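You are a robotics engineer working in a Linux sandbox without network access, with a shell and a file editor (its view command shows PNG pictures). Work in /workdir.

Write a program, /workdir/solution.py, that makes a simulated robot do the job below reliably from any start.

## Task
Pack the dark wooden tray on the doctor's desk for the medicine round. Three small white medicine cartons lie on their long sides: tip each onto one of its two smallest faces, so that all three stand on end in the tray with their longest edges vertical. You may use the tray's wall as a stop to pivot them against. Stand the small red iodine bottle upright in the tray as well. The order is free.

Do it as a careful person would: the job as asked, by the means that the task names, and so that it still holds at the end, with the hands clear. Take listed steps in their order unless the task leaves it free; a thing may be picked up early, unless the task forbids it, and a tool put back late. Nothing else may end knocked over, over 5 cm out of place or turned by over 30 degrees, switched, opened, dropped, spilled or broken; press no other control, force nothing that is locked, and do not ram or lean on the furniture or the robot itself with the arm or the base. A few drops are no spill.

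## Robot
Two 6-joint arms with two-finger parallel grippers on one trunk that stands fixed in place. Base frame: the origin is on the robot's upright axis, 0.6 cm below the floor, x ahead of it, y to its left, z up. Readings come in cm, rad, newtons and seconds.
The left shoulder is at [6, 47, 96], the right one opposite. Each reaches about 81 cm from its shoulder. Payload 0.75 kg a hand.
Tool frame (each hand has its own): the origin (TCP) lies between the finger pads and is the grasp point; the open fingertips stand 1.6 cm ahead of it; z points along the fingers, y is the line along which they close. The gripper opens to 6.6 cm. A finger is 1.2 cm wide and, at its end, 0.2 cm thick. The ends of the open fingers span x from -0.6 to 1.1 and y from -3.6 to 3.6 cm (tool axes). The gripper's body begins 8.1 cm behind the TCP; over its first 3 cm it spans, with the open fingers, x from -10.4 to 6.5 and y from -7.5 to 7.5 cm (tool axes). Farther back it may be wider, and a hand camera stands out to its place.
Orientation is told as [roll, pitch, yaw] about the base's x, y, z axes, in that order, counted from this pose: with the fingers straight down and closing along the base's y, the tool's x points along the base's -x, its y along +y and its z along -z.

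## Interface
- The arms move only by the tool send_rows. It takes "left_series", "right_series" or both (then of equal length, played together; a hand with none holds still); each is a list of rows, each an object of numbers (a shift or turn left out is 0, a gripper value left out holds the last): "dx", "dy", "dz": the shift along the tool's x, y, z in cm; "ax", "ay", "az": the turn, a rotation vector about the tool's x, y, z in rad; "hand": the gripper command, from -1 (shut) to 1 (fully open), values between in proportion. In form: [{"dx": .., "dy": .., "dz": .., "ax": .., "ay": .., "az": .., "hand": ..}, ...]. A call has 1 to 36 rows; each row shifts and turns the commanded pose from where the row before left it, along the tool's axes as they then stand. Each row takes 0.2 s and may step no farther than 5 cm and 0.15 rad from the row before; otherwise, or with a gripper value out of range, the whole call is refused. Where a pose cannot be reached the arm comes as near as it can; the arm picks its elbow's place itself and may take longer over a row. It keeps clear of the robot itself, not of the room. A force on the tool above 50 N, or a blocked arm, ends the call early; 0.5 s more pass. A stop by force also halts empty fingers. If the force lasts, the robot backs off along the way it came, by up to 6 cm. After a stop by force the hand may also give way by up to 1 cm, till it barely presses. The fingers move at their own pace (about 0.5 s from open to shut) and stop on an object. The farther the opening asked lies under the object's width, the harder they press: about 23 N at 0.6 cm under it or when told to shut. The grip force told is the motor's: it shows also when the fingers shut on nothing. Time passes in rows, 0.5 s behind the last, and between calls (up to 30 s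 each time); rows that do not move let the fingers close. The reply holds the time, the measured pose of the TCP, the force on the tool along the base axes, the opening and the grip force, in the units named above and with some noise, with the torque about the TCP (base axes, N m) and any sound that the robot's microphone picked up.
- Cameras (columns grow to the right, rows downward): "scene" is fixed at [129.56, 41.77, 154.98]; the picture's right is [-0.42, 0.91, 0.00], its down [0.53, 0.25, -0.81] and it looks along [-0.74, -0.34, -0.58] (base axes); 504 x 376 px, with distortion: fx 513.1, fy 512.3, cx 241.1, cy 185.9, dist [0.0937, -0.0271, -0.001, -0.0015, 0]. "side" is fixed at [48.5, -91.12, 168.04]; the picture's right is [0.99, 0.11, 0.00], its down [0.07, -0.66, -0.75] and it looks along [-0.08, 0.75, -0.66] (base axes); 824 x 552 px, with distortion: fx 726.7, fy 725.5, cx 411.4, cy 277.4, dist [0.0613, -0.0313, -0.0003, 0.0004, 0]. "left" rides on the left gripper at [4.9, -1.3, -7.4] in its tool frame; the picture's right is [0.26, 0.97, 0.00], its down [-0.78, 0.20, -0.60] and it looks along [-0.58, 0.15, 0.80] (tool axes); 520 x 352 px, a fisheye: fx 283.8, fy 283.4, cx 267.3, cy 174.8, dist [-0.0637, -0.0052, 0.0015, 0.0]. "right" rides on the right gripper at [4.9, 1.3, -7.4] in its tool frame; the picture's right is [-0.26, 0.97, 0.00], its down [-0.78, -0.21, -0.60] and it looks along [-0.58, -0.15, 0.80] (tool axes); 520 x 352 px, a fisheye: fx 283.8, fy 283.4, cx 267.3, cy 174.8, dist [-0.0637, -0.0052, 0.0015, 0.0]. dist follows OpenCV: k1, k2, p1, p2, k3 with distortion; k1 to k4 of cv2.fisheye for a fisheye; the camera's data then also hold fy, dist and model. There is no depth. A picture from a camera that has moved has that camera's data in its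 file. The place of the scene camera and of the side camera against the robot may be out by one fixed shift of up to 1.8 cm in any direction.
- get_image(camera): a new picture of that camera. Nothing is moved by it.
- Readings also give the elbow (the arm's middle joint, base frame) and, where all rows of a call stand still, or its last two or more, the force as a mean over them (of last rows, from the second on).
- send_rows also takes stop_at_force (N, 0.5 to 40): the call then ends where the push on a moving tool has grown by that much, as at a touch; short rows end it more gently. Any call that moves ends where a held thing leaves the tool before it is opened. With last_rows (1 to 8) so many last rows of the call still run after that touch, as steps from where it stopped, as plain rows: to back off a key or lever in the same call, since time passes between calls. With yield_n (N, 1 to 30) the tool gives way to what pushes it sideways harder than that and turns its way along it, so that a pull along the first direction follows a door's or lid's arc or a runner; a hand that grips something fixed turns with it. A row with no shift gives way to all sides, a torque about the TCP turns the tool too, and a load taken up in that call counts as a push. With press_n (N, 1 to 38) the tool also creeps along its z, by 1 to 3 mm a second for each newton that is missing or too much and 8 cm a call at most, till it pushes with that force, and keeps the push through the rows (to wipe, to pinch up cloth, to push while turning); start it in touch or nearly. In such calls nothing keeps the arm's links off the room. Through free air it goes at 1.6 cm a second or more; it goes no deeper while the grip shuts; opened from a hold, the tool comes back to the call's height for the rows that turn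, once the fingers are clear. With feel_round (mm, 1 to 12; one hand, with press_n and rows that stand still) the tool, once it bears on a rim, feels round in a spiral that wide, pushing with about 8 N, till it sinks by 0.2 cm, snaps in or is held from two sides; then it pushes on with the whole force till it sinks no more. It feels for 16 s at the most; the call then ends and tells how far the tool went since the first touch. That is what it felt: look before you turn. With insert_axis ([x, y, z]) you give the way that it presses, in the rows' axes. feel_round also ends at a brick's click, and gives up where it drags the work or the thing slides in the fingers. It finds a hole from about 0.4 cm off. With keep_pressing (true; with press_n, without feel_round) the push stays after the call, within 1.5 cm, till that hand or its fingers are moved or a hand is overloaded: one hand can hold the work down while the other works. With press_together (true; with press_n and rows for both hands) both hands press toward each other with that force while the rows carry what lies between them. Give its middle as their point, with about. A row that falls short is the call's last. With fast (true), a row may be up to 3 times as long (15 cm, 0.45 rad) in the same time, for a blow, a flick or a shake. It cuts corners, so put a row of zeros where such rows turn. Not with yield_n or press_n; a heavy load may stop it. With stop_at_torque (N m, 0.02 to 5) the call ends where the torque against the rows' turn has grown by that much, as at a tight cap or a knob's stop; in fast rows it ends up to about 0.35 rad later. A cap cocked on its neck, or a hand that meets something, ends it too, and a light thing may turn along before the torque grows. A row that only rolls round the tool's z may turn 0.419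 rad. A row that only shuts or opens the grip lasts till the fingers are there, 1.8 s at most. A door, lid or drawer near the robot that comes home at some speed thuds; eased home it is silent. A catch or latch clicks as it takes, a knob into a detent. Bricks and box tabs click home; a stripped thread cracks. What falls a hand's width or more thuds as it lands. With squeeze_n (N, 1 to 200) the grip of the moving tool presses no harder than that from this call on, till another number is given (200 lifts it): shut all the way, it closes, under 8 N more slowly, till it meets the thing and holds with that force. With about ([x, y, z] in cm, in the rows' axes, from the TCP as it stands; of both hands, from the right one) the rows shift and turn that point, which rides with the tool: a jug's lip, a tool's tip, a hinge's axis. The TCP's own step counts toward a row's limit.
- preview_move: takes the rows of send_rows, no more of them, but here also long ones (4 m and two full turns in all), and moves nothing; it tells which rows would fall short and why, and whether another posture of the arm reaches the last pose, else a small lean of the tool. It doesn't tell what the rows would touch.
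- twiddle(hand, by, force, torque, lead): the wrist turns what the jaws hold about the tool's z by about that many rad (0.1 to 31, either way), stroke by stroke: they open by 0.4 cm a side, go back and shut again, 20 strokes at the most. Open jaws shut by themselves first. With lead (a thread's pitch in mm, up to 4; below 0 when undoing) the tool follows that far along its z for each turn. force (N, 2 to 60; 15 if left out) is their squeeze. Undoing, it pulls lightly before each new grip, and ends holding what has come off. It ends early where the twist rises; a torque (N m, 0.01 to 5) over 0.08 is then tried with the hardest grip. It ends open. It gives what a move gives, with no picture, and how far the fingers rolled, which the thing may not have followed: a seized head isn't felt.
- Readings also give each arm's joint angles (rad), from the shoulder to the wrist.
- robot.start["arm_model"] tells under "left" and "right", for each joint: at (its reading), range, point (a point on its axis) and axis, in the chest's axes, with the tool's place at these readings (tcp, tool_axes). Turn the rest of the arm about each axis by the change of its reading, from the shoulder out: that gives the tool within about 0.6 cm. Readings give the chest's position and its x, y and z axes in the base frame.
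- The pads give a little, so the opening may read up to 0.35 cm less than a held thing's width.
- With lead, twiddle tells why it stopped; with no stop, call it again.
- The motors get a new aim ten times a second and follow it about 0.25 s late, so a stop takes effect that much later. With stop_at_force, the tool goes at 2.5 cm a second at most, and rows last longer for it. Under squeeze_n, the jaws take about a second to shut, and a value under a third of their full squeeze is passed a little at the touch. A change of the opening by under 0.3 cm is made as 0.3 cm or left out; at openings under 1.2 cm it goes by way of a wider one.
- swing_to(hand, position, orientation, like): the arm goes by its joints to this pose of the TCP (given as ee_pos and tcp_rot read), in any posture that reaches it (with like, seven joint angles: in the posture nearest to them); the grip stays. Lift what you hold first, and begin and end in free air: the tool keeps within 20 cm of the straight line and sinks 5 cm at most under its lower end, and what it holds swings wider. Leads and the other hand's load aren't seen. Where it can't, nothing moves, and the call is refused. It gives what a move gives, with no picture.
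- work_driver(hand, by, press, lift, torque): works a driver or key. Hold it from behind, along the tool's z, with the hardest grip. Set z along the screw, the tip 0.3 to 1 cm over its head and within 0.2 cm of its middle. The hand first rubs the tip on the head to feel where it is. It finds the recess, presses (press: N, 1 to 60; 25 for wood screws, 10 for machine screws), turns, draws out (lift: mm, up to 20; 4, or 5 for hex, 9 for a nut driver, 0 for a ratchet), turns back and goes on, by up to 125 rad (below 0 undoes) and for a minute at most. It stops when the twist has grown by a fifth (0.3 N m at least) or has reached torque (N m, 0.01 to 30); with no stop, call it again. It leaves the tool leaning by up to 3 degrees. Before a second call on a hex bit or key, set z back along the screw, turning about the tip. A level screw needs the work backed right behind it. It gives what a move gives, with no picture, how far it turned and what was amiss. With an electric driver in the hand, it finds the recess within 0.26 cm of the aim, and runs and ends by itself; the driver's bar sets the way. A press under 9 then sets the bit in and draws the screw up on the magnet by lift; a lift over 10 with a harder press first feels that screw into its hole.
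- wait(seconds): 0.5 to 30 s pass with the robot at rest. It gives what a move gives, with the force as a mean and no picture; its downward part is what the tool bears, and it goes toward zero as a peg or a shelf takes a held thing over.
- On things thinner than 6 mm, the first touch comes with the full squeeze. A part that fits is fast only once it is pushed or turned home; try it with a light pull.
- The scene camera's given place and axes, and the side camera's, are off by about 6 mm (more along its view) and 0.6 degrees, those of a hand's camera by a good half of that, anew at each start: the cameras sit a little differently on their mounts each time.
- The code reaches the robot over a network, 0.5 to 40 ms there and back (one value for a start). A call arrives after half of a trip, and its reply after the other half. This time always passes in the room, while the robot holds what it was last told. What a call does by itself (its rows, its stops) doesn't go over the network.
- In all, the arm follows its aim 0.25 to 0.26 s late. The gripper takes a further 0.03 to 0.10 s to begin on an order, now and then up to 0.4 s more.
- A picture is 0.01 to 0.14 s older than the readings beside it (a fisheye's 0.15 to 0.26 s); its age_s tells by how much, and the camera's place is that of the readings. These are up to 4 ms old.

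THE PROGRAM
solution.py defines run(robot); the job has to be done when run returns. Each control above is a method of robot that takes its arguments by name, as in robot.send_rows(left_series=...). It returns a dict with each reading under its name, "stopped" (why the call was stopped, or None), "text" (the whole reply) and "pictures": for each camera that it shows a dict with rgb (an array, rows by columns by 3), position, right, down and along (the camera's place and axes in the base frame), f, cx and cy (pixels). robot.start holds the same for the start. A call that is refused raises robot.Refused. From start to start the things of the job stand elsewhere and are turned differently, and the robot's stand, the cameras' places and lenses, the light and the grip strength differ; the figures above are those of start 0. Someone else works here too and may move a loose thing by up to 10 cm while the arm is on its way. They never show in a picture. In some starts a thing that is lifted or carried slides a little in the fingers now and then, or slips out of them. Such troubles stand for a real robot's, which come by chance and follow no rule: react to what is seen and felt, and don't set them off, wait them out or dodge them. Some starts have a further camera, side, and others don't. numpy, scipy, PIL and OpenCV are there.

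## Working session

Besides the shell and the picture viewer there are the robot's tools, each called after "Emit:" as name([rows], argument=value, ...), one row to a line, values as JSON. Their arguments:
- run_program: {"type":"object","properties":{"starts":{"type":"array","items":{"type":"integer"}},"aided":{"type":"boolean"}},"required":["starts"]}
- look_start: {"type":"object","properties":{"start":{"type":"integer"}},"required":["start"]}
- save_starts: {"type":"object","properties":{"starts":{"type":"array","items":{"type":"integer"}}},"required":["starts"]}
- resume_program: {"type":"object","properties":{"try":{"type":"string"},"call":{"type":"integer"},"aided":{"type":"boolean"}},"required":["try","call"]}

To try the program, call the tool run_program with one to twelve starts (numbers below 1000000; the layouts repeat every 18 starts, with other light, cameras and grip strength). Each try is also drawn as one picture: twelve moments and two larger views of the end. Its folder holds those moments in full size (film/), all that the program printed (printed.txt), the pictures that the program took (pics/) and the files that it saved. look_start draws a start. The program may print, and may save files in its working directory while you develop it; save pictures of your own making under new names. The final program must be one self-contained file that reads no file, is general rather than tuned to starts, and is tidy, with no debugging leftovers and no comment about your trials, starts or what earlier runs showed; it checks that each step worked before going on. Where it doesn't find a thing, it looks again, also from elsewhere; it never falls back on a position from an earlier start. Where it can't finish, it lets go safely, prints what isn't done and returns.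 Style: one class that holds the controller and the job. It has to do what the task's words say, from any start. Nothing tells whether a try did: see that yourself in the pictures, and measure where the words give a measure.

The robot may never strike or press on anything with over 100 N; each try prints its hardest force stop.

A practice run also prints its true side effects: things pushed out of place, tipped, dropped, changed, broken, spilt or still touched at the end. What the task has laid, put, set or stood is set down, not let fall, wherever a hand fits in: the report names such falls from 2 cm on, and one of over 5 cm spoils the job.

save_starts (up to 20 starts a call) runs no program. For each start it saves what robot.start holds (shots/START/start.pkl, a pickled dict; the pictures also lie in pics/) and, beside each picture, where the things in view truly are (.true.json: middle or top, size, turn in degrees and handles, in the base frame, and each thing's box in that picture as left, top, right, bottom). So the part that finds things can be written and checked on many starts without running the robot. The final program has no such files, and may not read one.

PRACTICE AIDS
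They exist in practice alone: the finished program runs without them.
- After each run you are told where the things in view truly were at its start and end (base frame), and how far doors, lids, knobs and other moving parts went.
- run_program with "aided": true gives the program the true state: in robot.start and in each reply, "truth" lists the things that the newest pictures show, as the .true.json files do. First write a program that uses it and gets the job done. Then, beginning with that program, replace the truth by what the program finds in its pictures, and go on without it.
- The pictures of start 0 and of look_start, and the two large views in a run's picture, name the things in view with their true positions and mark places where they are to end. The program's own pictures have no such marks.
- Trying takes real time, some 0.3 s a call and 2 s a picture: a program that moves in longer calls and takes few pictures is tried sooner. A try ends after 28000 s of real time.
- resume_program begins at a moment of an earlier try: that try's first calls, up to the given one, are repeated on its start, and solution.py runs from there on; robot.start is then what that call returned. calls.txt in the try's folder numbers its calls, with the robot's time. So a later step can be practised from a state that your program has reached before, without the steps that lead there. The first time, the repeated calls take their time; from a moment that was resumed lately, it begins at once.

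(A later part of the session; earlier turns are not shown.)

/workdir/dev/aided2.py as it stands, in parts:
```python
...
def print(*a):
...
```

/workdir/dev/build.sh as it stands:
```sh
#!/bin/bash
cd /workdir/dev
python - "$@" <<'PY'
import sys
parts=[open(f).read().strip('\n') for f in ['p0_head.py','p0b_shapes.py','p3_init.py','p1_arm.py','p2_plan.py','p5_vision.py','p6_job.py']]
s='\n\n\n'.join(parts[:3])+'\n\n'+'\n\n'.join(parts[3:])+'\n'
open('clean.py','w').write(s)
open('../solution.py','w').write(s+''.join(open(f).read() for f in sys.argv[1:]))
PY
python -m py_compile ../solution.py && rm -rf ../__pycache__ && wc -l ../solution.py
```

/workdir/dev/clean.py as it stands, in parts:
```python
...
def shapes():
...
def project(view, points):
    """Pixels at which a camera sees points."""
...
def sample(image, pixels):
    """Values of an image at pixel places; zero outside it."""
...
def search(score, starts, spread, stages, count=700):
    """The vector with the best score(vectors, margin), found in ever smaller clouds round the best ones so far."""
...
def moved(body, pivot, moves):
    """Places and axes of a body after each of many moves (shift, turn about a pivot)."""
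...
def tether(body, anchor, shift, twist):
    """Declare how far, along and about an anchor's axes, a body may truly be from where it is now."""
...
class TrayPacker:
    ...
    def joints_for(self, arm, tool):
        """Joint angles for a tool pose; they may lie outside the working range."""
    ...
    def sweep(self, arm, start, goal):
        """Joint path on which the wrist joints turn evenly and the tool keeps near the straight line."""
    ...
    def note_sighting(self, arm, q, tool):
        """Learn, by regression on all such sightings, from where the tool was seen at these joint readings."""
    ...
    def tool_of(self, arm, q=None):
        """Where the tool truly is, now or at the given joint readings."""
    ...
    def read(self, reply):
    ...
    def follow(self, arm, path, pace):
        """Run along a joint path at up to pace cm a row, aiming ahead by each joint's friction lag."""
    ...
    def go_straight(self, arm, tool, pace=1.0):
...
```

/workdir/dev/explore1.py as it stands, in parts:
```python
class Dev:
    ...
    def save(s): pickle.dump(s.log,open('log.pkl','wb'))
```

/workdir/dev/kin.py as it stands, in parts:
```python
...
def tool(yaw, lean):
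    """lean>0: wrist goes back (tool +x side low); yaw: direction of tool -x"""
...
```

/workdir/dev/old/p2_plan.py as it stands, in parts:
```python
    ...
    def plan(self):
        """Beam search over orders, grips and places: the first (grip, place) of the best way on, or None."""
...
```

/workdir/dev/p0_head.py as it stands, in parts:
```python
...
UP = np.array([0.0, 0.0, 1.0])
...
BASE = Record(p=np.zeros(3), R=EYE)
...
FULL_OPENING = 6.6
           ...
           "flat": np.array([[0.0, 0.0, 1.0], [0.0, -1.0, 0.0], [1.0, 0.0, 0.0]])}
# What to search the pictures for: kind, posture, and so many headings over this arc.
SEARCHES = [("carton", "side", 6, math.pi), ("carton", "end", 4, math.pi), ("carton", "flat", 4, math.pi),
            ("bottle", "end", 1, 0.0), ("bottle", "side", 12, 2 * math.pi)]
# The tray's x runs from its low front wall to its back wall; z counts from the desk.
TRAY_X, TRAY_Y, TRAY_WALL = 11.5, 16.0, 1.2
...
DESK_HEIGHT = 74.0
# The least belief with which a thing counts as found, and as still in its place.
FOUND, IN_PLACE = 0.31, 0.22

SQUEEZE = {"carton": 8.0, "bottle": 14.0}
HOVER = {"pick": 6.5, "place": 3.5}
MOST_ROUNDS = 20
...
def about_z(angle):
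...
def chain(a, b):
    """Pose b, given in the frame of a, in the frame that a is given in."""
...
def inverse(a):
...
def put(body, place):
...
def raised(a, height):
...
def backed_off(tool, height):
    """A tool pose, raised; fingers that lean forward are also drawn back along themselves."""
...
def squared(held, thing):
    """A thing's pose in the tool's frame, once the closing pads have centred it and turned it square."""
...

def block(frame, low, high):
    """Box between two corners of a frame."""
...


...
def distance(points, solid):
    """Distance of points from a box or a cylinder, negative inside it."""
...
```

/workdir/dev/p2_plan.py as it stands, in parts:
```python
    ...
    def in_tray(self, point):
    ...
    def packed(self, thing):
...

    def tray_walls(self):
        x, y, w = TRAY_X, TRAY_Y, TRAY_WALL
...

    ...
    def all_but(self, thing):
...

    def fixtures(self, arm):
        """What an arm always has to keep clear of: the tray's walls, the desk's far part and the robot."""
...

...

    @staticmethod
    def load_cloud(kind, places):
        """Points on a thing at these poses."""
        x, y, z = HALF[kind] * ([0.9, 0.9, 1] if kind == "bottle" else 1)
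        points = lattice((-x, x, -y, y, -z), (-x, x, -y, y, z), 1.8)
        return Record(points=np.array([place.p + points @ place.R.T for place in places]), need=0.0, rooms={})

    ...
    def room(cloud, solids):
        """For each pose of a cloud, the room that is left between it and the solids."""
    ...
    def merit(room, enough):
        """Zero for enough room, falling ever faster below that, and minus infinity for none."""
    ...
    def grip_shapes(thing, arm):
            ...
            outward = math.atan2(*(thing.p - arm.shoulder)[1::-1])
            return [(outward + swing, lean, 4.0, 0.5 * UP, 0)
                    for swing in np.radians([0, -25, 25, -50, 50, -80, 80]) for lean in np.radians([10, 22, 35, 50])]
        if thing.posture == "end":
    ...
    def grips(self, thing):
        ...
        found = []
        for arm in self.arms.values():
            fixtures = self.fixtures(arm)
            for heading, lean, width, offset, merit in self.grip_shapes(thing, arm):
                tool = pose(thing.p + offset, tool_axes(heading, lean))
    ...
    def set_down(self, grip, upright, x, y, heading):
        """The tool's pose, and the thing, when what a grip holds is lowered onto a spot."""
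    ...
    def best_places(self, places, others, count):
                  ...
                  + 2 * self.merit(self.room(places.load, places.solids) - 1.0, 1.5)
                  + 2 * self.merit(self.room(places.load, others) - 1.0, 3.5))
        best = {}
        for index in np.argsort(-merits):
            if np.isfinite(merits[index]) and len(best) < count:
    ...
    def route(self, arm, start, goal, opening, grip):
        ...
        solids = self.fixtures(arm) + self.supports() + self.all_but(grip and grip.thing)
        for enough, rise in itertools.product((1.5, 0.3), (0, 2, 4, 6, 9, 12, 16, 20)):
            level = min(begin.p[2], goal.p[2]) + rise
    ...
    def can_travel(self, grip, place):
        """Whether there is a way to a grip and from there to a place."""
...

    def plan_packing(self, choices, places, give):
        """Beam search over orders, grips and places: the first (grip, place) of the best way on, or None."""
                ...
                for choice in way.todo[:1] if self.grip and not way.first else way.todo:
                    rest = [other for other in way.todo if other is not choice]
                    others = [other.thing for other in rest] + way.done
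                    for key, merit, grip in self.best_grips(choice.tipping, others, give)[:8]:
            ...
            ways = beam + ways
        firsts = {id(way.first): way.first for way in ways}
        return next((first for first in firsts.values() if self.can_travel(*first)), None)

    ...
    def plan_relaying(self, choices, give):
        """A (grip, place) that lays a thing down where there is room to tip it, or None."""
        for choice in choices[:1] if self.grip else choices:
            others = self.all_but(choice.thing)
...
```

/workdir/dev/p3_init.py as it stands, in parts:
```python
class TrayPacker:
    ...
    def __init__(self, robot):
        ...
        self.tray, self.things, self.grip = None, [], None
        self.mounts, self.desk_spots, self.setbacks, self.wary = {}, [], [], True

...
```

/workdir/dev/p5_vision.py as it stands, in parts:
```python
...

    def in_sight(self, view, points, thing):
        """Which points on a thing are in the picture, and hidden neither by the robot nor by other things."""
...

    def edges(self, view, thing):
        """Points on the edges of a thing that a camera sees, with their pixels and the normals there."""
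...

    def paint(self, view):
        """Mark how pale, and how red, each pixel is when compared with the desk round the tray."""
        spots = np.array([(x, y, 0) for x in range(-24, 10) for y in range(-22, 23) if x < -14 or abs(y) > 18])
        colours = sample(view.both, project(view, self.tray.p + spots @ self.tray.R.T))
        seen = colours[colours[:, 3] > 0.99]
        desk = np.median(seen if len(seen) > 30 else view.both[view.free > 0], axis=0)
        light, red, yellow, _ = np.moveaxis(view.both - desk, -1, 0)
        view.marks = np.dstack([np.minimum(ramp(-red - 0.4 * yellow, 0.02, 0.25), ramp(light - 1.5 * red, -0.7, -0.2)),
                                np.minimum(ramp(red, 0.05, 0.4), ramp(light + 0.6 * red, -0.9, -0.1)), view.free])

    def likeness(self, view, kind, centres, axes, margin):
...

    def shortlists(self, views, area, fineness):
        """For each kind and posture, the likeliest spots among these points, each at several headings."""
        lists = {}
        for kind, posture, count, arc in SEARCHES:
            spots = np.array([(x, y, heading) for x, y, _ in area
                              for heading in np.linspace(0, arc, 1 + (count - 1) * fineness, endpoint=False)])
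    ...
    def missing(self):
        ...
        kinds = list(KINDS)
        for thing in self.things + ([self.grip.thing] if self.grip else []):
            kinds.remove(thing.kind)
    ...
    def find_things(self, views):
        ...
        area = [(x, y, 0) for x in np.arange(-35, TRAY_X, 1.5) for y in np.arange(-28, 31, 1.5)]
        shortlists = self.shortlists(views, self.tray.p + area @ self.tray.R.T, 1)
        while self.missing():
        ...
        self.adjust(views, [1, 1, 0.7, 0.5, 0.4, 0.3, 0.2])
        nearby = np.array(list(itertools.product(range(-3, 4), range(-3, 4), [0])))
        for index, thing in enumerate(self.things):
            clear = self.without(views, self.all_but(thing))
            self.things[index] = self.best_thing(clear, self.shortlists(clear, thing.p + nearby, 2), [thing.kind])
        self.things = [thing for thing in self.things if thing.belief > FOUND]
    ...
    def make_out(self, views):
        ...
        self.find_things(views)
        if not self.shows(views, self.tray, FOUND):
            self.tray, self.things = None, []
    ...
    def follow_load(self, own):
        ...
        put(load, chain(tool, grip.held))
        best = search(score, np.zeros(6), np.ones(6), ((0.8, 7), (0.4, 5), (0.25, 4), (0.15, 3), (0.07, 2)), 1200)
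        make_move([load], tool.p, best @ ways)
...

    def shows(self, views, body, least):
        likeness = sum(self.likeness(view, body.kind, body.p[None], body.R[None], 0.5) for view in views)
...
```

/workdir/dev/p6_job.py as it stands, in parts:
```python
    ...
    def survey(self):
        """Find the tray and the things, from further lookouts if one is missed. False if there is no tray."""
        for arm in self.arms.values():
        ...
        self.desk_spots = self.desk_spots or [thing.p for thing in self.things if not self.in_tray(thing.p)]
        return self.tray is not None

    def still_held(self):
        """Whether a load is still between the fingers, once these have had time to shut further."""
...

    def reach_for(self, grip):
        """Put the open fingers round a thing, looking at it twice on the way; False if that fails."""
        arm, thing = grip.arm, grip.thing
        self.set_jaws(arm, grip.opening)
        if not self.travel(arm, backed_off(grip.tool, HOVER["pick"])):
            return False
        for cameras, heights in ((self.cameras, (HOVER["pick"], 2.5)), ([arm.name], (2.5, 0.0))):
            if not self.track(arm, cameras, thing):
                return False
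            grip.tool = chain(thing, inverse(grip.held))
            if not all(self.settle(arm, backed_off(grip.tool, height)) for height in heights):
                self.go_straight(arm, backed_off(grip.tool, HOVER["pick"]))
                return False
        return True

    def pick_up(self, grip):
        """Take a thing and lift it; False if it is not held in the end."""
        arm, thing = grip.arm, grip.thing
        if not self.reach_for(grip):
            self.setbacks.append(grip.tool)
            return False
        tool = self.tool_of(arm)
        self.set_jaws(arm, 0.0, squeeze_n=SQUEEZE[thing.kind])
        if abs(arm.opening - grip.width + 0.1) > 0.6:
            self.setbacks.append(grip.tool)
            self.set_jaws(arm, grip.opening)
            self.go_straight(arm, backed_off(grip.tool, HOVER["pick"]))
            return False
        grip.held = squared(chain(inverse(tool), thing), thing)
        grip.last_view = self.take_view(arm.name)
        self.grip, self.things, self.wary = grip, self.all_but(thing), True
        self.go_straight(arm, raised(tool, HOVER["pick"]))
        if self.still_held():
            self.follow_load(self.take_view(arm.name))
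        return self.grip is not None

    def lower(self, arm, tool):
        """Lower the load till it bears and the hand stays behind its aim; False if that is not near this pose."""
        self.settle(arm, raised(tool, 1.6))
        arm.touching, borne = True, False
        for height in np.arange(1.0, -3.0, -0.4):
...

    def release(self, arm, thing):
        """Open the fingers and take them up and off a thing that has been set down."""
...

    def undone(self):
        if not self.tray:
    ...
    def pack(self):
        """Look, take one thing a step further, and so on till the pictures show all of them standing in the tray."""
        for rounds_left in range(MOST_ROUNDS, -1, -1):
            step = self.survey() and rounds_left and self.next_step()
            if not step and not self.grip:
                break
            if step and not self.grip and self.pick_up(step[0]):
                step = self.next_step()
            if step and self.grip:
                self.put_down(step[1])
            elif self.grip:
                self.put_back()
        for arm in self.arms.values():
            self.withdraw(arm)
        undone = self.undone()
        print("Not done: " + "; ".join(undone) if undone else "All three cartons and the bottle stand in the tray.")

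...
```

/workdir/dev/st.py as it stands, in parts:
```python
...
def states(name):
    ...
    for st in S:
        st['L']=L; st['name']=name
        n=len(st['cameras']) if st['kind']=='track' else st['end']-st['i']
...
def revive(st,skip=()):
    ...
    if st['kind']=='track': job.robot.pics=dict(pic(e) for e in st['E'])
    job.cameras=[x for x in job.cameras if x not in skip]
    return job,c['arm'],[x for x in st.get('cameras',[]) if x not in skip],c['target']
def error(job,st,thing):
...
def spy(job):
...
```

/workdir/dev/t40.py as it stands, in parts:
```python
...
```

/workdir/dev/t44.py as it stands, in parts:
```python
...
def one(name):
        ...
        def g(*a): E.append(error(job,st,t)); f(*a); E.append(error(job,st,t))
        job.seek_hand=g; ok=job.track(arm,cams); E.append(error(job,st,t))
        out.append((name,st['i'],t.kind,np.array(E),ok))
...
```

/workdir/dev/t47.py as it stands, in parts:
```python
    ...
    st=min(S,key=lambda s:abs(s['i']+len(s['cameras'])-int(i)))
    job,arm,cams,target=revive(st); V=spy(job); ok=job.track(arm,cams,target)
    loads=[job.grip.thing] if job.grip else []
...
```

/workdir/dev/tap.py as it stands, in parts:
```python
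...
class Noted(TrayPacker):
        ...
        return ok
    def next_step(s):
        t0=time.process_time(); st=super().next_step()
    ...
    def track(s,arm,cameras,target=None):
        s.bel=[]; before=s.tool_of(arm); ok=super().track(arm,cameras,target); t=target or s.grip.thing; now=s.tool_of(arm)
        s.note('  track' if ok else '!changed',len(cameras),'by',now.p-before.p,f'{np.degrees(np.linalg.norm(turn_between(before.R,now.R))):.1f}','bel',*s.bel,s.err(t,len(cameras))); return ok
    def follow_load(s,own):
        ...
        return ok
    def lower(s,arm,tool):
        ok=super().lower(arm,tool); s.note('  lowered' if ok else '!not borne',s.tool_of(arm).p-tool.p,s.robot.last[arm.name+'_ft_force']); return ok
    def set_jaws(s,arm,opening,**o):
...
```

```bash
cd /workdir/dev; python - <<'E'
def sub(s,a,b):
    assert s.count(a)==1,(s.count(a),a); return s.replace(a,b)
s=open('p0_head.py').read()
s=sub(s,'''# What to search the pictures for: kind, posture, and so many headings over this arc.
SEARCHES = [("carton", "side", 6, math.pi), ("carton", "end", 4, math.pi), ("carton", "flat", 4, math.pi),
            ("bottle", "end", 1, 0.0), ("bottle", "side", 12, 2 * math.pi)]
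''','''# What to search the pictures for: each kind and posture at so many headings over this arc.
SEARCHES = {("carton", "side"): (6, math.pi), ("carton", "end"): (4, math.pi), ("carton", "flat"): (4, math.pi),
            ("bottle", "end"): (1, 0.0), ("bottle", "side"): (12, 2 * math.pi)}
''')
s=sub(s,'''FOUND, IN_PLACE = 0.31, 0.22
''','''FOUND, IN_PLACE = 0.31, 0.22
# The doubt from which on the thing to be gripped, or any other, counts as moved.
TARGET_MOVED, OTHER_MOVED = 0.09, 0.3
''')
s=sub(s,"with which a thing counts as found, and as still in its place.","with which a thing counts as found, and the tray as still in its place.")
s=sub(s,'''def block(frame''','''def square(reach, spacing):
    """A level grid of points round the origin."""
    steps = np.arange(-reach, reach + spacing / 2, spacing)
    return np.array(list(itertools.product(steps, steps, [0])))


def block(frame''')
open('p0_head.py','w').write(s)
s=open('p3_init.py').read()
s=sub(s,"self.mounts, self.desk_spots, self.setbacks, self.wary = {}, [], [], True","self.mounts, self.desk_colours, self.desk_spots, self.setbacks, self.wary = {}, {}, [], [], True")
open('p3_init.py','w').write(s)
s=open('p2_plan.py').read()
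s=sub(s,"itertools.product((1.5, 0.3), (0, 2","itertools.product((2.5, 1.5, 0.3), (0, 2")
s=sub(s,'''    def fixtures(self''','''    def loads(self):
        return [self.grip.thing] if self.grip else []

    def fixtures(self''')
open('p2_plan.py','w').write(s)
s=open('p5_vision.py').read()
a=s.index('    def in_sight'); b=s.index('    def edges(')
s=s[:a]+'''    def in_sight(self, view, points, thing=None):
        """Which points on a thing are in the picture, and hidden neither by the robot nor by other things."""
        seen = sample(view.free, project(view, points)) > 0.99
        ways = view.p - points[seen]
        ways /= np.linalg.norm(ways, axis=1, keepdims=True)
        rays = points[seen, None] + np.r_[0.6:12:0.6, 12:32:1.5][:, None] * ways[:, None]
        screens = [(other, 0.3) for other in self.things + self.loads() if other is not thing]
        for solid, margin in screens + [(wall, -0.1) for wall in self.tray_walls()]:
            clear = distance(rays, solid).min(axis=1) > margin
            seen[seen], rays = clear, rays[clear]
        return seen

'''+s[b:]
a=s.index('    def paint'); b=s.index('        view.marks = ')
s=s[:a]+'''    def paint(self, view):
        """Mark how pale, and how red, each pixel is when compared with the desk as this camera last saw it."""
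        spots = [(x, y, 0) for x in range(-24, 10) for y in range(-22, 23) if x < -14 or abs(y) > 18]
        spots = self.tray.p + spots @ self.tray.R.T
        colours = sample(view.colour, project(view, spots))[self.in_sight(view, spots)]
        if len(colours) > 80:
            self.desk_colours[view.name] = np.median(colours, axis=0)
        desk = self.desk_colours.get(view.name, np.median(view.colour, axis=(0, 1)))
        light, red, yellow = np.moveaxis(view.colour - desk, -1, 0)
'''+s[b:]
s=sub(s,'''    def shortlists(self, views, area, fineness):''','''    def shortlists(self, views, area, fineness, sorts):''')
s=sub(s,'''        for kind, posture, count, arc in SEARCHES:
''','''        for kind, posture in sorts:
            count, arc = SEARCHES[kind, posture]
''')
s=sub(s,"area @ self.tray.R.T, 1)","area @ self.tray.R.T, 1, SEARCHES)")
s=sub(s,'''        nearby = np.array(list(itertools.product(range(-3, 4), range(-3, 4), [0])))
''','')
s=sub(s,"self.shortlists(clear, thing.p + nearby, 2), [thing.kind])","self.shortlists(clear, thing.p + square(3, 1), 2, SEARCHES),\n                                                 [thing.kind])")
s=sub(s,"self.things + ([self.grip.thing] if self.grip else [])","self.things + self.loads()")
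s=sub(s,"if not self.shows(views, self.tray, FOUND):","if self.belief_in(views, self.tray, 0.3) < FOUND:")
s=sub(s,'''        best = search(score, np.zeros(6), np.ones(6), ((0.8, 7)''','''        sinks = np.outer([0, 0, 2, 4], np.r_[-tool.R[2] * [1, 0, 1], 0, 0, 0])
        best = search(score, sinks, np.ones(6), ((0.8, 7)''')
s=sub(s,"(0.07, 2)), 1200)","(0.07, 2)), 1600)")
a=s.index('    def shows')
s=s[:a]+'''    def belief_in(self, views, body, caution):
        return self.belief(sum(self.likeness(view, body.kind, body.p[None], body.R[None], 0.5) for view in views), caution)[0]

    def doubt(self, views, thing):
        """How much more plainly the pictures show a thing elsewhere than in its place, times how far off that is."""
        views = self.without(views, self.all_but(thing) + self.loads())
        shortlists = self.shortlists(views, thing.p + square(10.5, 1.5), 1, [(thing.kind, thing.posture)])
        rival = self.best_thing(views, shortlists, [thing.kind])
        off = distance(rival.p + self.shapes[thing.kind].points @ rival.R.T, thing).max()
        return (rival.belief - self.belief_in(views, thing, 1.0)) * min(off, 2.5)

    def track(self, arm, target=None):
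        """Find anew, by what stands around, where a hand is. False if the things are not where they were."""
        views = [self.take_view(name) for name in self.cameras]
        own, loads = views[self.cameras.index(arm.name)], self.loads()
        tether(self.tray, BASE, 0.05, 0.002)
        for thing in self.things:
            tether(thing, self.tray, 0.15, 0.02)
        for load in loads:
            self.follow_load(own)
            tether(load, own.anchor, [0.3, 0.2, 0.3], 0.03)
        for view in views:
            self.paint(view)
        self.seek_hand(views, own, loads)
        self.fit(views, [self.tray] + self.things + loads, [0.5, 0.4, 0.3, 0.2, 0.15, 0.1])
        for load in loads:
            self.grip.held = chain(inverse(own.anchor), load)
        if target and self.doubt(views, target) > TARGET_MOVED:
            return False
        if self.wary and (self.belief_in(views, self.tray, 0.3) < IN_PLACE
                          or any(self.doubt(views, thing) > OTHER_MOVED for thing in self.all_but(target))):
            self.wary = False
            return False
        self.note_sighting(arm, own.q, own.anchor)
        return True
'''
open('p5_vision.py','w').write(s)
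s=open('st.py').read()
s=sub(s,"    job.cameras=[x for x in job.cameras if x not in skip]\n","""    job.cameras=[x for x in st.get('cameras',job.cameras) if x not in skip]
    if st['kind']=='track' and not job.desk_colours:
        if 'dc' not in st['sv']:
            j=revive(st['sv'])[0]; V=survey_views(j,st['sv']); j.tray=job.tray; j.things=[]; [j.paint(v) for v in V]; st['sv']['dc']=j.desk_colours
        job.desk_colours=dict(st['sv']['dc'])
""")
s=sub(s,"st['L']=L;","sv=st if st['kind']=='survey' else sv; st['sv']=sv; st['L']=L;")
open('st.py','w').write(s)
E
sed -i 's/job.track(arm,cams,target)/job.track(arm,target)/; s/job.track(arm,cams)/job.track(arm)/' t40.py t44.py t45.py t47.py
python t44.py x; python t44.py x,side
cat > t45.py <<'E'
from st import *
def one(name):
    out=[]; rng=np.random.default_rng(len(name)+int(name[9:]))
    for st in [s for s in states(name) if s['kind']=='track' and len(s['cameras'])>1]:
      for skip in ([],['side']):
        for mode in (0,1,2):
            job,arm,cams,target=revive(st,skip+['side']*(name=='015_start26')); job.wary=False
            if max(np.linalg.norm(error(job,st,t)[:2]) for t in job.things)>1: continue
            vic=None;d=0
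            if mode==1:
                vic=target or job.things[rng.integers(3)]
                for _ in range(100):
                    d=rng.uniform(1.5,10); p=vic.p+d*about_z(rng.uniform(0,7))[0]
                    if min(np.linalg.norm((p-o.p)[:2]) for o in job.all_but(vic))>6 and min(distance(p[None]*[1,1,0]+(job.tray.p[2]+2)*UP,w)[0] for w in job.tray_walls())>3: break
                vic.p=p
            if mode==2:
                if not job.grip or any(job.packed(t) for t in job.things): continue
                vic=job.tray; d=rng.uniform(2,8); vic.p=vic.p+d*about_z(rng.uniform(0,7))[0]
            V=spy(job); job.track(arm)
            for t in job.things+[job.tray]:
                if mode==0 or t is vic: out.append([int(name[9:]),st['i'],len(skip),d,2 if t is job.tray else t is target,-job.belief_in(V,t,0.3) if t is job.tray else job.doubt(V,t)])
    return out
with Pool(2) as p: R=np.array(sum(p.map(one,[n for n in NAMES if n>=sys.argv[1]]),[]),float)
np.save('/tmp/R.npy',R); m=R[:,5]; d=R[:,3]
for t in (1,0,2):
    s=R[:,4]==t; print((s&(d==0)).sum(),np.sort(m[s&(d==0)])[-12:]); print((s&(d>2.5)).sum(),np.sort(m[s&(d>2.5)])[:12]); print(np.sort(m[s&(d>0)&(d<2.5)])[:16])
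E
time python t45.py 0
```

```text
carton 50 alarms 0
   prior rms [0.82 0.5  0.45 1.13] max [1.93 1.13 1.21 3.54]
   seek rms [0.27 0.3  0.34 1.21] max [0.77 0.85 0.99 3.53]
   fit rms [0.13 0.17 0.23 0.83] max [0.41 0.56 0.53 1.98]
bottle 15 alarms 0
   prior rms [0.86 0.22 0.38 0.89] max [2.14 0.32 0.84 2.15]
   seek rms [0.31 0.25 0.56 1.12] max [0.81 0.77 1.22 2.31]
   fit rms [0.14 0.21 0.22 0.67] max [0.42 0.36 0.54 1.  ]
('013_start40', 38, 'carton') [[1.1, 1.1, -0.1], [0.0, 0.7, 0.2], [0.4, 0.6, 0.5]]
carton 50 alarms 0
   prior rms [0.82 0.5  0.45 1.13] max [1.93 1.13 1.21 3.54]
   seek rms [0.3  0.37 0.34 1.39] max [0.92 1.05 0.87 3.54]
   fit rms [0.2  0.2  0.25 0.95] max [0.63 0.65 0.59 1.89]
bottle 15 alarms 0
   prior rms [0.86 0.22 0.38 0.89] max [2.14 0.32 0.84 2.15]
   seek rms [0.41 0.2  0.6  1.34] max [0.83 0.48 1.22 2.37]
   fit rms [0.38 0.22 0.18 0.77] max [1.14 0.41 0.33 1.52]
('013_start40', 38, 'carton') [[1.1, 1.1, -0.1], [0.3, 0.7, 0.1], [0.6, 0.7, 0.5]]
('014_start21', 36, 'bottle') [[2.1, 0.3, 0.1], [0.4, 0.0, -0.0], [1.1, 0.1, -0.3]]
138 [0.02 0.02 0.02 0.02 0.03 0.03 0.03 0.04 0.04 0.04 0.05 0.05]
114 [0.03 0.17 0.23 0.24 0.27 0.3  0.4  0.45 0.5  0.51 0.51 0.52]
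[0.   0.01 0.05 0.05 0.06 0.08 0.11 0.13 0.15 0.19 0.19 0.2  0.21 0.25 0.25 0.26]
804 [0.22 0.24 0.24 0.25 0.25 0.26 0.26 0.26 0.26 0.27 0.28 0.28]
110 [0.18 0.26 0.3  0.31 0.33 0.33 0.34 0.39 0.43 0.45 0.46 0.46]
[0.06 0.14 0.15 0.21 0.21 0.22 0.25 0.28 0.31 0.32 0.37 0.46 0.48 0.54 0.55 0.57]
268 [-0.42 -0.42 -0.42 -0.41 -0.41 -0.4  -0.37 -0.36 -0.36 -0.35 -0.33 -0.32]
30 [-0.38 -0.33 -0.32 -0.32 -0.29 -0.26 -0.25 -0.22 -0.2  -0.16 -0.14 -0.13]
[-0.26 -0.07]
real	2m59.682s
user	5m34.013s
sys	0m4.393s
```

```bash
cd /workdir/dev; cat > edit.py <<'E'
class F:
    def __init__(s,f): s.f=f; s.s=open(f).read()
    def sub(s,a,b):
        assert s.s.count(a)==1,(s.s.count(a),a); s.s=s.s.replace(a,b); return s
    def cut(s,a,b,new):
        i=s.s.index(a); j=s.s.index(b,i) if b else len(s.s); s.s=s.s[:i]+new+s.s[j:]; return s
    def __enter__(s): return s
    def __exit__(s,t,*a):
        if t is None: open(s.f,'w').write(s.s)
E
python - <<'E'
from edit import F
with F('p0_head.py') as f:
    f.sub("0.31, 0.22","0.31, 0.26").sub("0.09, 0.3\n","0.09, 0.36\n")
with F('p2_plan.py') as f:
    f.sub('''            return [(outward + swing, lean, 4.0, 0.5 * UP, 0)
''','''            return [(outward + swing, lean, 4.0, height * UP, merit) for height, merit in ((-1.2, 0), (0.0, -2))
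''')
    f.sub('''    def tray_walls(self''','''    def fallen(self, thing):
        return thing.posture != "end" and self.in_tray(thing.p)

    def tray_walls(self''')
    f.sub('''                  + 2 * self.merit(self.room(places.load, others) - 1.0, 3.5))
''','''                  + 2 * self.merit(self.room(places.load, others) - 1.0, 3.5)
                  + 6 * self.merit(self.room(places.load, list(filter(self.fallen, others))), 10.0))
''')
    f.cut('    def plan_packing','                    rest = [','''    def plan_packing(self, firsts, choices, places, give):
        """Beam search over orders, grips and places: the (grip, place) for one of the firsts that leads farthest, or None."""
        beam, ways = [Record(merit=0.0, todo=choices, done=[], first=None)], []
        staying = [thing for thing in self.things if not any(thing is choice.thing for choice in choices)]
        while beam:
            grown = []
            for way in beam:
                for choice in way.todo if way.first else firsts:
''')
    f.sub("for other in rest] + way.done","for other in rest] + way.done + staying")
    f.sub('''        firsts = {id(way.first): way.first for way in ways}
        return next((first for first in firsts.values() if self.can_travel(*first)), None)''','''        steps = {id(way.first): way.first for way in ways}
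        return next((step for step in steps.values() if self.can_travel(*step)), None)''')
    f.sub("for choice in choices[:1] if self.grip else choices:","for choice in choices:")
    f.cut('    def next_step',None,'''    def plan(self, firsts, choices):
        """A (grip, place) for one of the firsts, or None; tight grips are taken only where there are no others."""
        places = {}
        for give in (0.0, 0.5, 1.0):
            step = self.plan_packing(firsts, choices, places, give) or self.plan_relaying(firsts, give)
            if step:
                return step
        return None

    def plan_clearing(self, fallen, choices):
        """A (grip, place) that moves a packed thing away from one that lies in the tray, or None."""
        pairs = itertools.product([choice.thing.p for choice in fallen], filter(self.packed, self.things))
        for spot, thing in sorted(pairs, key=lambda pair: np.linalg.norm(pair[1].p - pair[0])):
            first, gap = [self.choice(thing)], np.linalg.norm(thing.p - spot)
            step = gap < 14 and self.plan_packing(first, first + choices, {}, 0.5)
            if step and np.linalg.norm(step[1].thing.p - spot) > gap + 3:
                return step
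        return None

    def next_step(self):
        """The (grip, place) to go on with, or None. What is held comes first, then what lies in the tray."""
        choices = [self.choice(thing) for thing in self.things if not self.packed(thing)]
        if self.grip:
            held = [self.choice(self.grip.thing, [self.grip])]
            return self.plan(held, held + choices)
        fallen = [choice for choice in choices if self.fallen(choice.thing)]
        return self.plan(fallen, choices) or self.plan_clearing(fallen, choices) or self.plan(choices, choices)
''')
with F('p6_job.py') as f:
    f.cut('    def reach_for','    def release','''    def reach_for(self, grip):
        """Put the open fingers round a thing, looking at it twice on the way; False if that fails."""
        arm, thing = grip.arm, grip.thing
        self.set_jaws(arm, grip.opening)
        if not self.travel(arm, backed_off(grip.tool, HOVER["pick"])):
            return False
        for heights in ((HOVER["pick"], 2.5), (2.5, 0.0)):
            found = self.track(arm, thing)
            grip.tool = chain(thing, inverse(grip.held))
            if not (found and all(self.settle(arm, backed_off(grip.tool, height)) for height in heights)):
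                self.go_straight(arm, backed_off(self.tool_of(arm), 4))
                return False
        return True

    def pick_up(self, grip):
        """Take a thing and lift it; if it slides far in the fingers, put it back. False if it is not held in the end."""
        arm, thing = grip.arm, grip.thing
        if not self.reach_for(grip):
            return False
        tool = self.tool_of(arm)
        self.set_jaws(arm, 0.0, squeeze_n=SQUEEZE[thing.kind])
        if not self.spans(grip):
            self.set_jaws(arm, grip.opening)
            self.go_straight(arm, backed_off(tool, HOVER["pick"]))
            return False
        grip.held = taken = squared(chain(inverse(tool), thing), thing)
        grip.last_view, grip.attempts = self.take_view(arm.name), 0
        self.grip, self.things, self.wary = grip, self.all_but(thing), True
        self.go_straight(arm, raised(tool, HOVER["pick"]))
        if self.still_held():
            self.follow_load(self.take_view(arm.name))
            if not self.spans(grip) or np.linalg.norm(inverse(grip.held).p - inverse(taken).p) > 1.0:
                self.lower(arm, tool, self.tool_of(arm).p[2] - tool.p[2] - 1.2)
                self.release(arm)
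        return self.grip is not None

    def lower(self, arm, tool, start):
        """Lower the load from this height over a pose till it bears and the hand stays behind its aim, or else False."""
        self.settle(arm, raised(tool, start))
        arm.touching, borne = True, False
        for height in np.arange(start - 0.6, -3.0, -0.4):
            going = self.go_straight(arm, raised(tool, height), 0.4)
            borne = height + 0.7 < self.tool_of(arm).p[2] - tool.p[2]
            if borne or not going:
                break
        arm.touching = False
        return borne and self.tool_of(arm).p[2] - tool.p[2] < start - 0.1

''')
    f.sub('''    def still_held(self''','''    @staticmethod
    def spans(grip):
        """Whether the shut fingers stand as far apart as the part that they are meant to hold is wide."""
        return abs(grip.arm.opening + 0.15 - grip.width) < 0.6

    def still_held(self''')
    f.cut('    def release','    def undone','''    def release(self, arm):
        """Open the fingers and take them up and off the load, which has been set down."""
        grip, tool = self.grip, self.tool_of(arm)
        arm.touching = True
        self.set_jaws(arm, min(grip.width + 3.0, FULL_OPENING))
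        arm.touching, self.grip, self.wary = False, None, True
        self.things.append(put(grip.thing, chain(tool, grip.held)))
        self.go_straight(arm, raised(tool, 5.5))

    def put_down(self):
        """Carry the load to the best place and set it down there. Where it has slid, plan anew; at other trouble, stop."""
        grip, arm = self.grip, self.grip.arm
        while step := grip.attempts < 5 and self.tray and self.next_step():
            grip.attempts, place = grip.attempts + 1, step[1]
            arrived = self.travel(arm, raised(place.tool, HOVER["place"]))
            if not self.still_held() or arrived and not self.track(arm):
                return
            exact = self.set_down(grip, place.upright, *place.spot).tool
            if np.linalg.norm(exact.p - place.tool.p) < 1.2 and abs(exact.R - place.tool.R).max() < 0.15:
                if arrived and self.settle(arm, raised(exact, HOVER["place"])) and self.lower(arm, exact, 1.6):
                    self.release(arm)
                else:
                    self.setbacks.append(place.tool)
                return
        self.put_back()

    def put_back(self):
        """Set the load down where it was taken from."""
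        grip, arm = self.grip, self.grip.arm
        if not (self.tray and self.travel(arm, raised(grip.tool, HOVER["pick"]))):
            self.withdraw(arm)
            self.follow(arm, self.sweep(arm, arm.q, self.joints_for(arm, raised(grip.tool, 14))), 2.0)
        self.lower(arm, grip.tool, 4.0)
        self.release(arm)
        self.setbacks.append(grip.tool)

''')
    f.cut('        for rounds_left','        for arm in self.arms.values():\n            self.withdraw(arm)\n        undone','''        for rounds_left in range(MOST_ROUNDS, -1, -1):
            self.survey()
            if not self.grip:
                step = self.tray and rounds_left and self.next_step()
                if not step:
                    break
                if not self.pick_up(step[0]):
                    self.setbacks.append(step[0].tool)
                    continue
            if rounds_left:
                self.put_down()
            else:
                self.put_back()
''')
    f.sub(" False if there is no tray.","").sub("        return self.tray is not None\n","")
with F('tap.py') as f:
    f.cut('    def shows','        s.note(\'  track','''    def doubt(s,views,body):
        b=super().doubt(views,body); s.bel.append(f'{b:.2f}'); return b
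    def track(s,arm,target=None):
        cameras=s.cameras; s.bel=[]; before=s.tool_of(arm); ok=super().track(arm,target); t=target or s.grip.thing; now=s.tool_of(arm)
''')
    f.sub("def lower(s,arm,tool):","def lower(s,arm,tool,h):").sub("super().lower(arm,tool)","super().lower(arm,tool,h)")
E
./build.sh tap.py && python t36.py
```

```text
1387 ../solution.py
[np.float64(0.73), np.float64(0.29), np.float64(0.54), np.float64(0.07), np.float64(0.27), np.float64(0.73), np.float64(0.29), np.float64(0.54), np.float64(0.07), np.float64(0.27)]
0 True 9s csL l20 o6.6 m-0.7 (2,-4) | beL l-50 o6.6 m0.0 (2,7) | csL l28 o6.6 m-0.3 (-5,4) | csR l20 o6.6 m0.0 (-5,-7)
1 True 12s csL l28 o6.6 m0.0 (6,4) | csR l44 o6.6 m0.0 (6,-7) | csR l20 o6.6 m-0.4 (-5,-4) | beL l-10 o6.6 m0.0 (-5,7)
2 True 10s csL l44 o6.6 m-0.1 (6,7) | beL l-35 o6.6 m0.0 (-2,0) | csL l20 o5.6 m-0.7 (-5,7) | csR l44 o6.6 m0.0 (-5,-7)
3 True 14s csR l44 o6.6 m0.0 (6,-7) | csR l20 o6.6 m0.0 (-5,-7) | csL l36 o5.6 m0.0 (5,4) | beL l-10 o6.6 m0.0 (-5,4)
4 True 13s csL l28 o6.6 m-0.0 (6,7) | csR l28 o6.6 m-1.0 (6,-4) | csL l20 o5.6 m0.0 (-5,-4) | beL l-10 o6.6 m0.0 (-5,7)
5 True 12s csL l28 o6.6 m-0.1 (6,4) | csR l28 o6.6 m0.0 (6,-7) | beL l-10 o6.6 m0.0 (-5,7) | csR l20 o4.3 m0.0 (-5,-4)
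6 True 9s csR l28 o5.6 m-0.1 (6,-4) | csL l44 o6.6 m0.0 (2,4) | csR l20 o4.3 m-1.2 (-5,-7) | beL l-22 o6.6 m0.0 (-5,7)
7 True 10s csR l28 o6.6 m-0.1 (5,-4) | csR l20 o6.6 m0.0 (-5,-7) | beL l-22 o6.6 m0.0 (5,7) | csR l36 o6.6 m0.0 (-5,3)
8 True 10s csR l20 o6.6 m0.0 (2,4) | beR l-35 o6.6 m-0.1 (6,-7) | csR l28 o6.6 m0.0 (-5,7) | csR l44 o6.6 m0.0 (-5,-3)
9 True 11s csR l28 o6.6 m0.0 (6,-4) | csL l28 o6.6 m-0.2 (6,7) | csR l36 o6.6 m0.0 (-5,-4) | beL l-10 o6.6 m0.0 (-5,7)
10 True 9s beL l-22 o6.6 m0.0 (-5,7) | csR l20 o5.6 m0.0 (2,4) | csR l44 o6.6 m-0.0 (6,-7) | csL l36 o6.6 m0.0 (-5,-4)
11 True 12s beL l-10 o6.6 m0.0 (-5,7) | csR l20 o6.6 m-0.1 (5,3) | csR l36 o6.6 m0.0 (5,-7) | csR l28 o6.6 m-0.0 (-5,-3)
12 True 13s csR l28 o6.6 m0.0 (6,-4) | csL l28 o6.6 m-0.1 (5,7) | csR l20 o6.6 m-0.8 (-5,-4) | beL l-10 o6.6 m0.0 (-5,7)
13 True 8s csL l44 o5.6 m-0.0 (2,3) | csR l44 o6.6 m-0.3 (2,-7) | csL l44 o6.6 m0.0 (-5,-4) | beL l-22 o6.6 m0.0 (-5,7)
14 True 12s csR l28 o6.6 m0.0 (6,-7) | csR l36 o6.6 m0.0 (2,3) | csR l20 o6.6 m-0.3 (-5,-3) | beL l-10 o6.6 m0.0 (-5,7)
15 True 8s csR l20 o5.6 m0.0 (2,7) | csR l28 o6.6 m-1.0 (6,-3) | csR l20 o6.6 m-0.9 (-5,-7) | beL l-22 o6.6 m0.0 (-5,7)
16 True 12s csL l20 o6.6 m-0.3 (5,3) | csR l20 o6.6 m0.0 (-5,-7) | csL l20 o6.6 m-0.0 (-5,3) | beL l-10 o6.6 m0.0 (-2,10)
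17 True 9s csR l20 o6.6 m0.0 (2,4) | csR l44 o6.6 m0.0 (5,-7) | csR l28 o6.6 m-0.0 (-5,-3) | beL l-10 o6.6 m0.0 (-5,7)
```

```bash
cd /workdir/dev; cat > noside.py <<'E'

_init=Noted.__init__
def _i(s,robot):
    _init(s,robot); s.cameras=[c for c in s.cameras if c!='side']
Noted.__init__=_i
E
./build.sh tap.py noside.py; rm -rf ../runs/00*/pics ../runs/01[0-5]*/pics
```

```text
1392 ../solution.py
```

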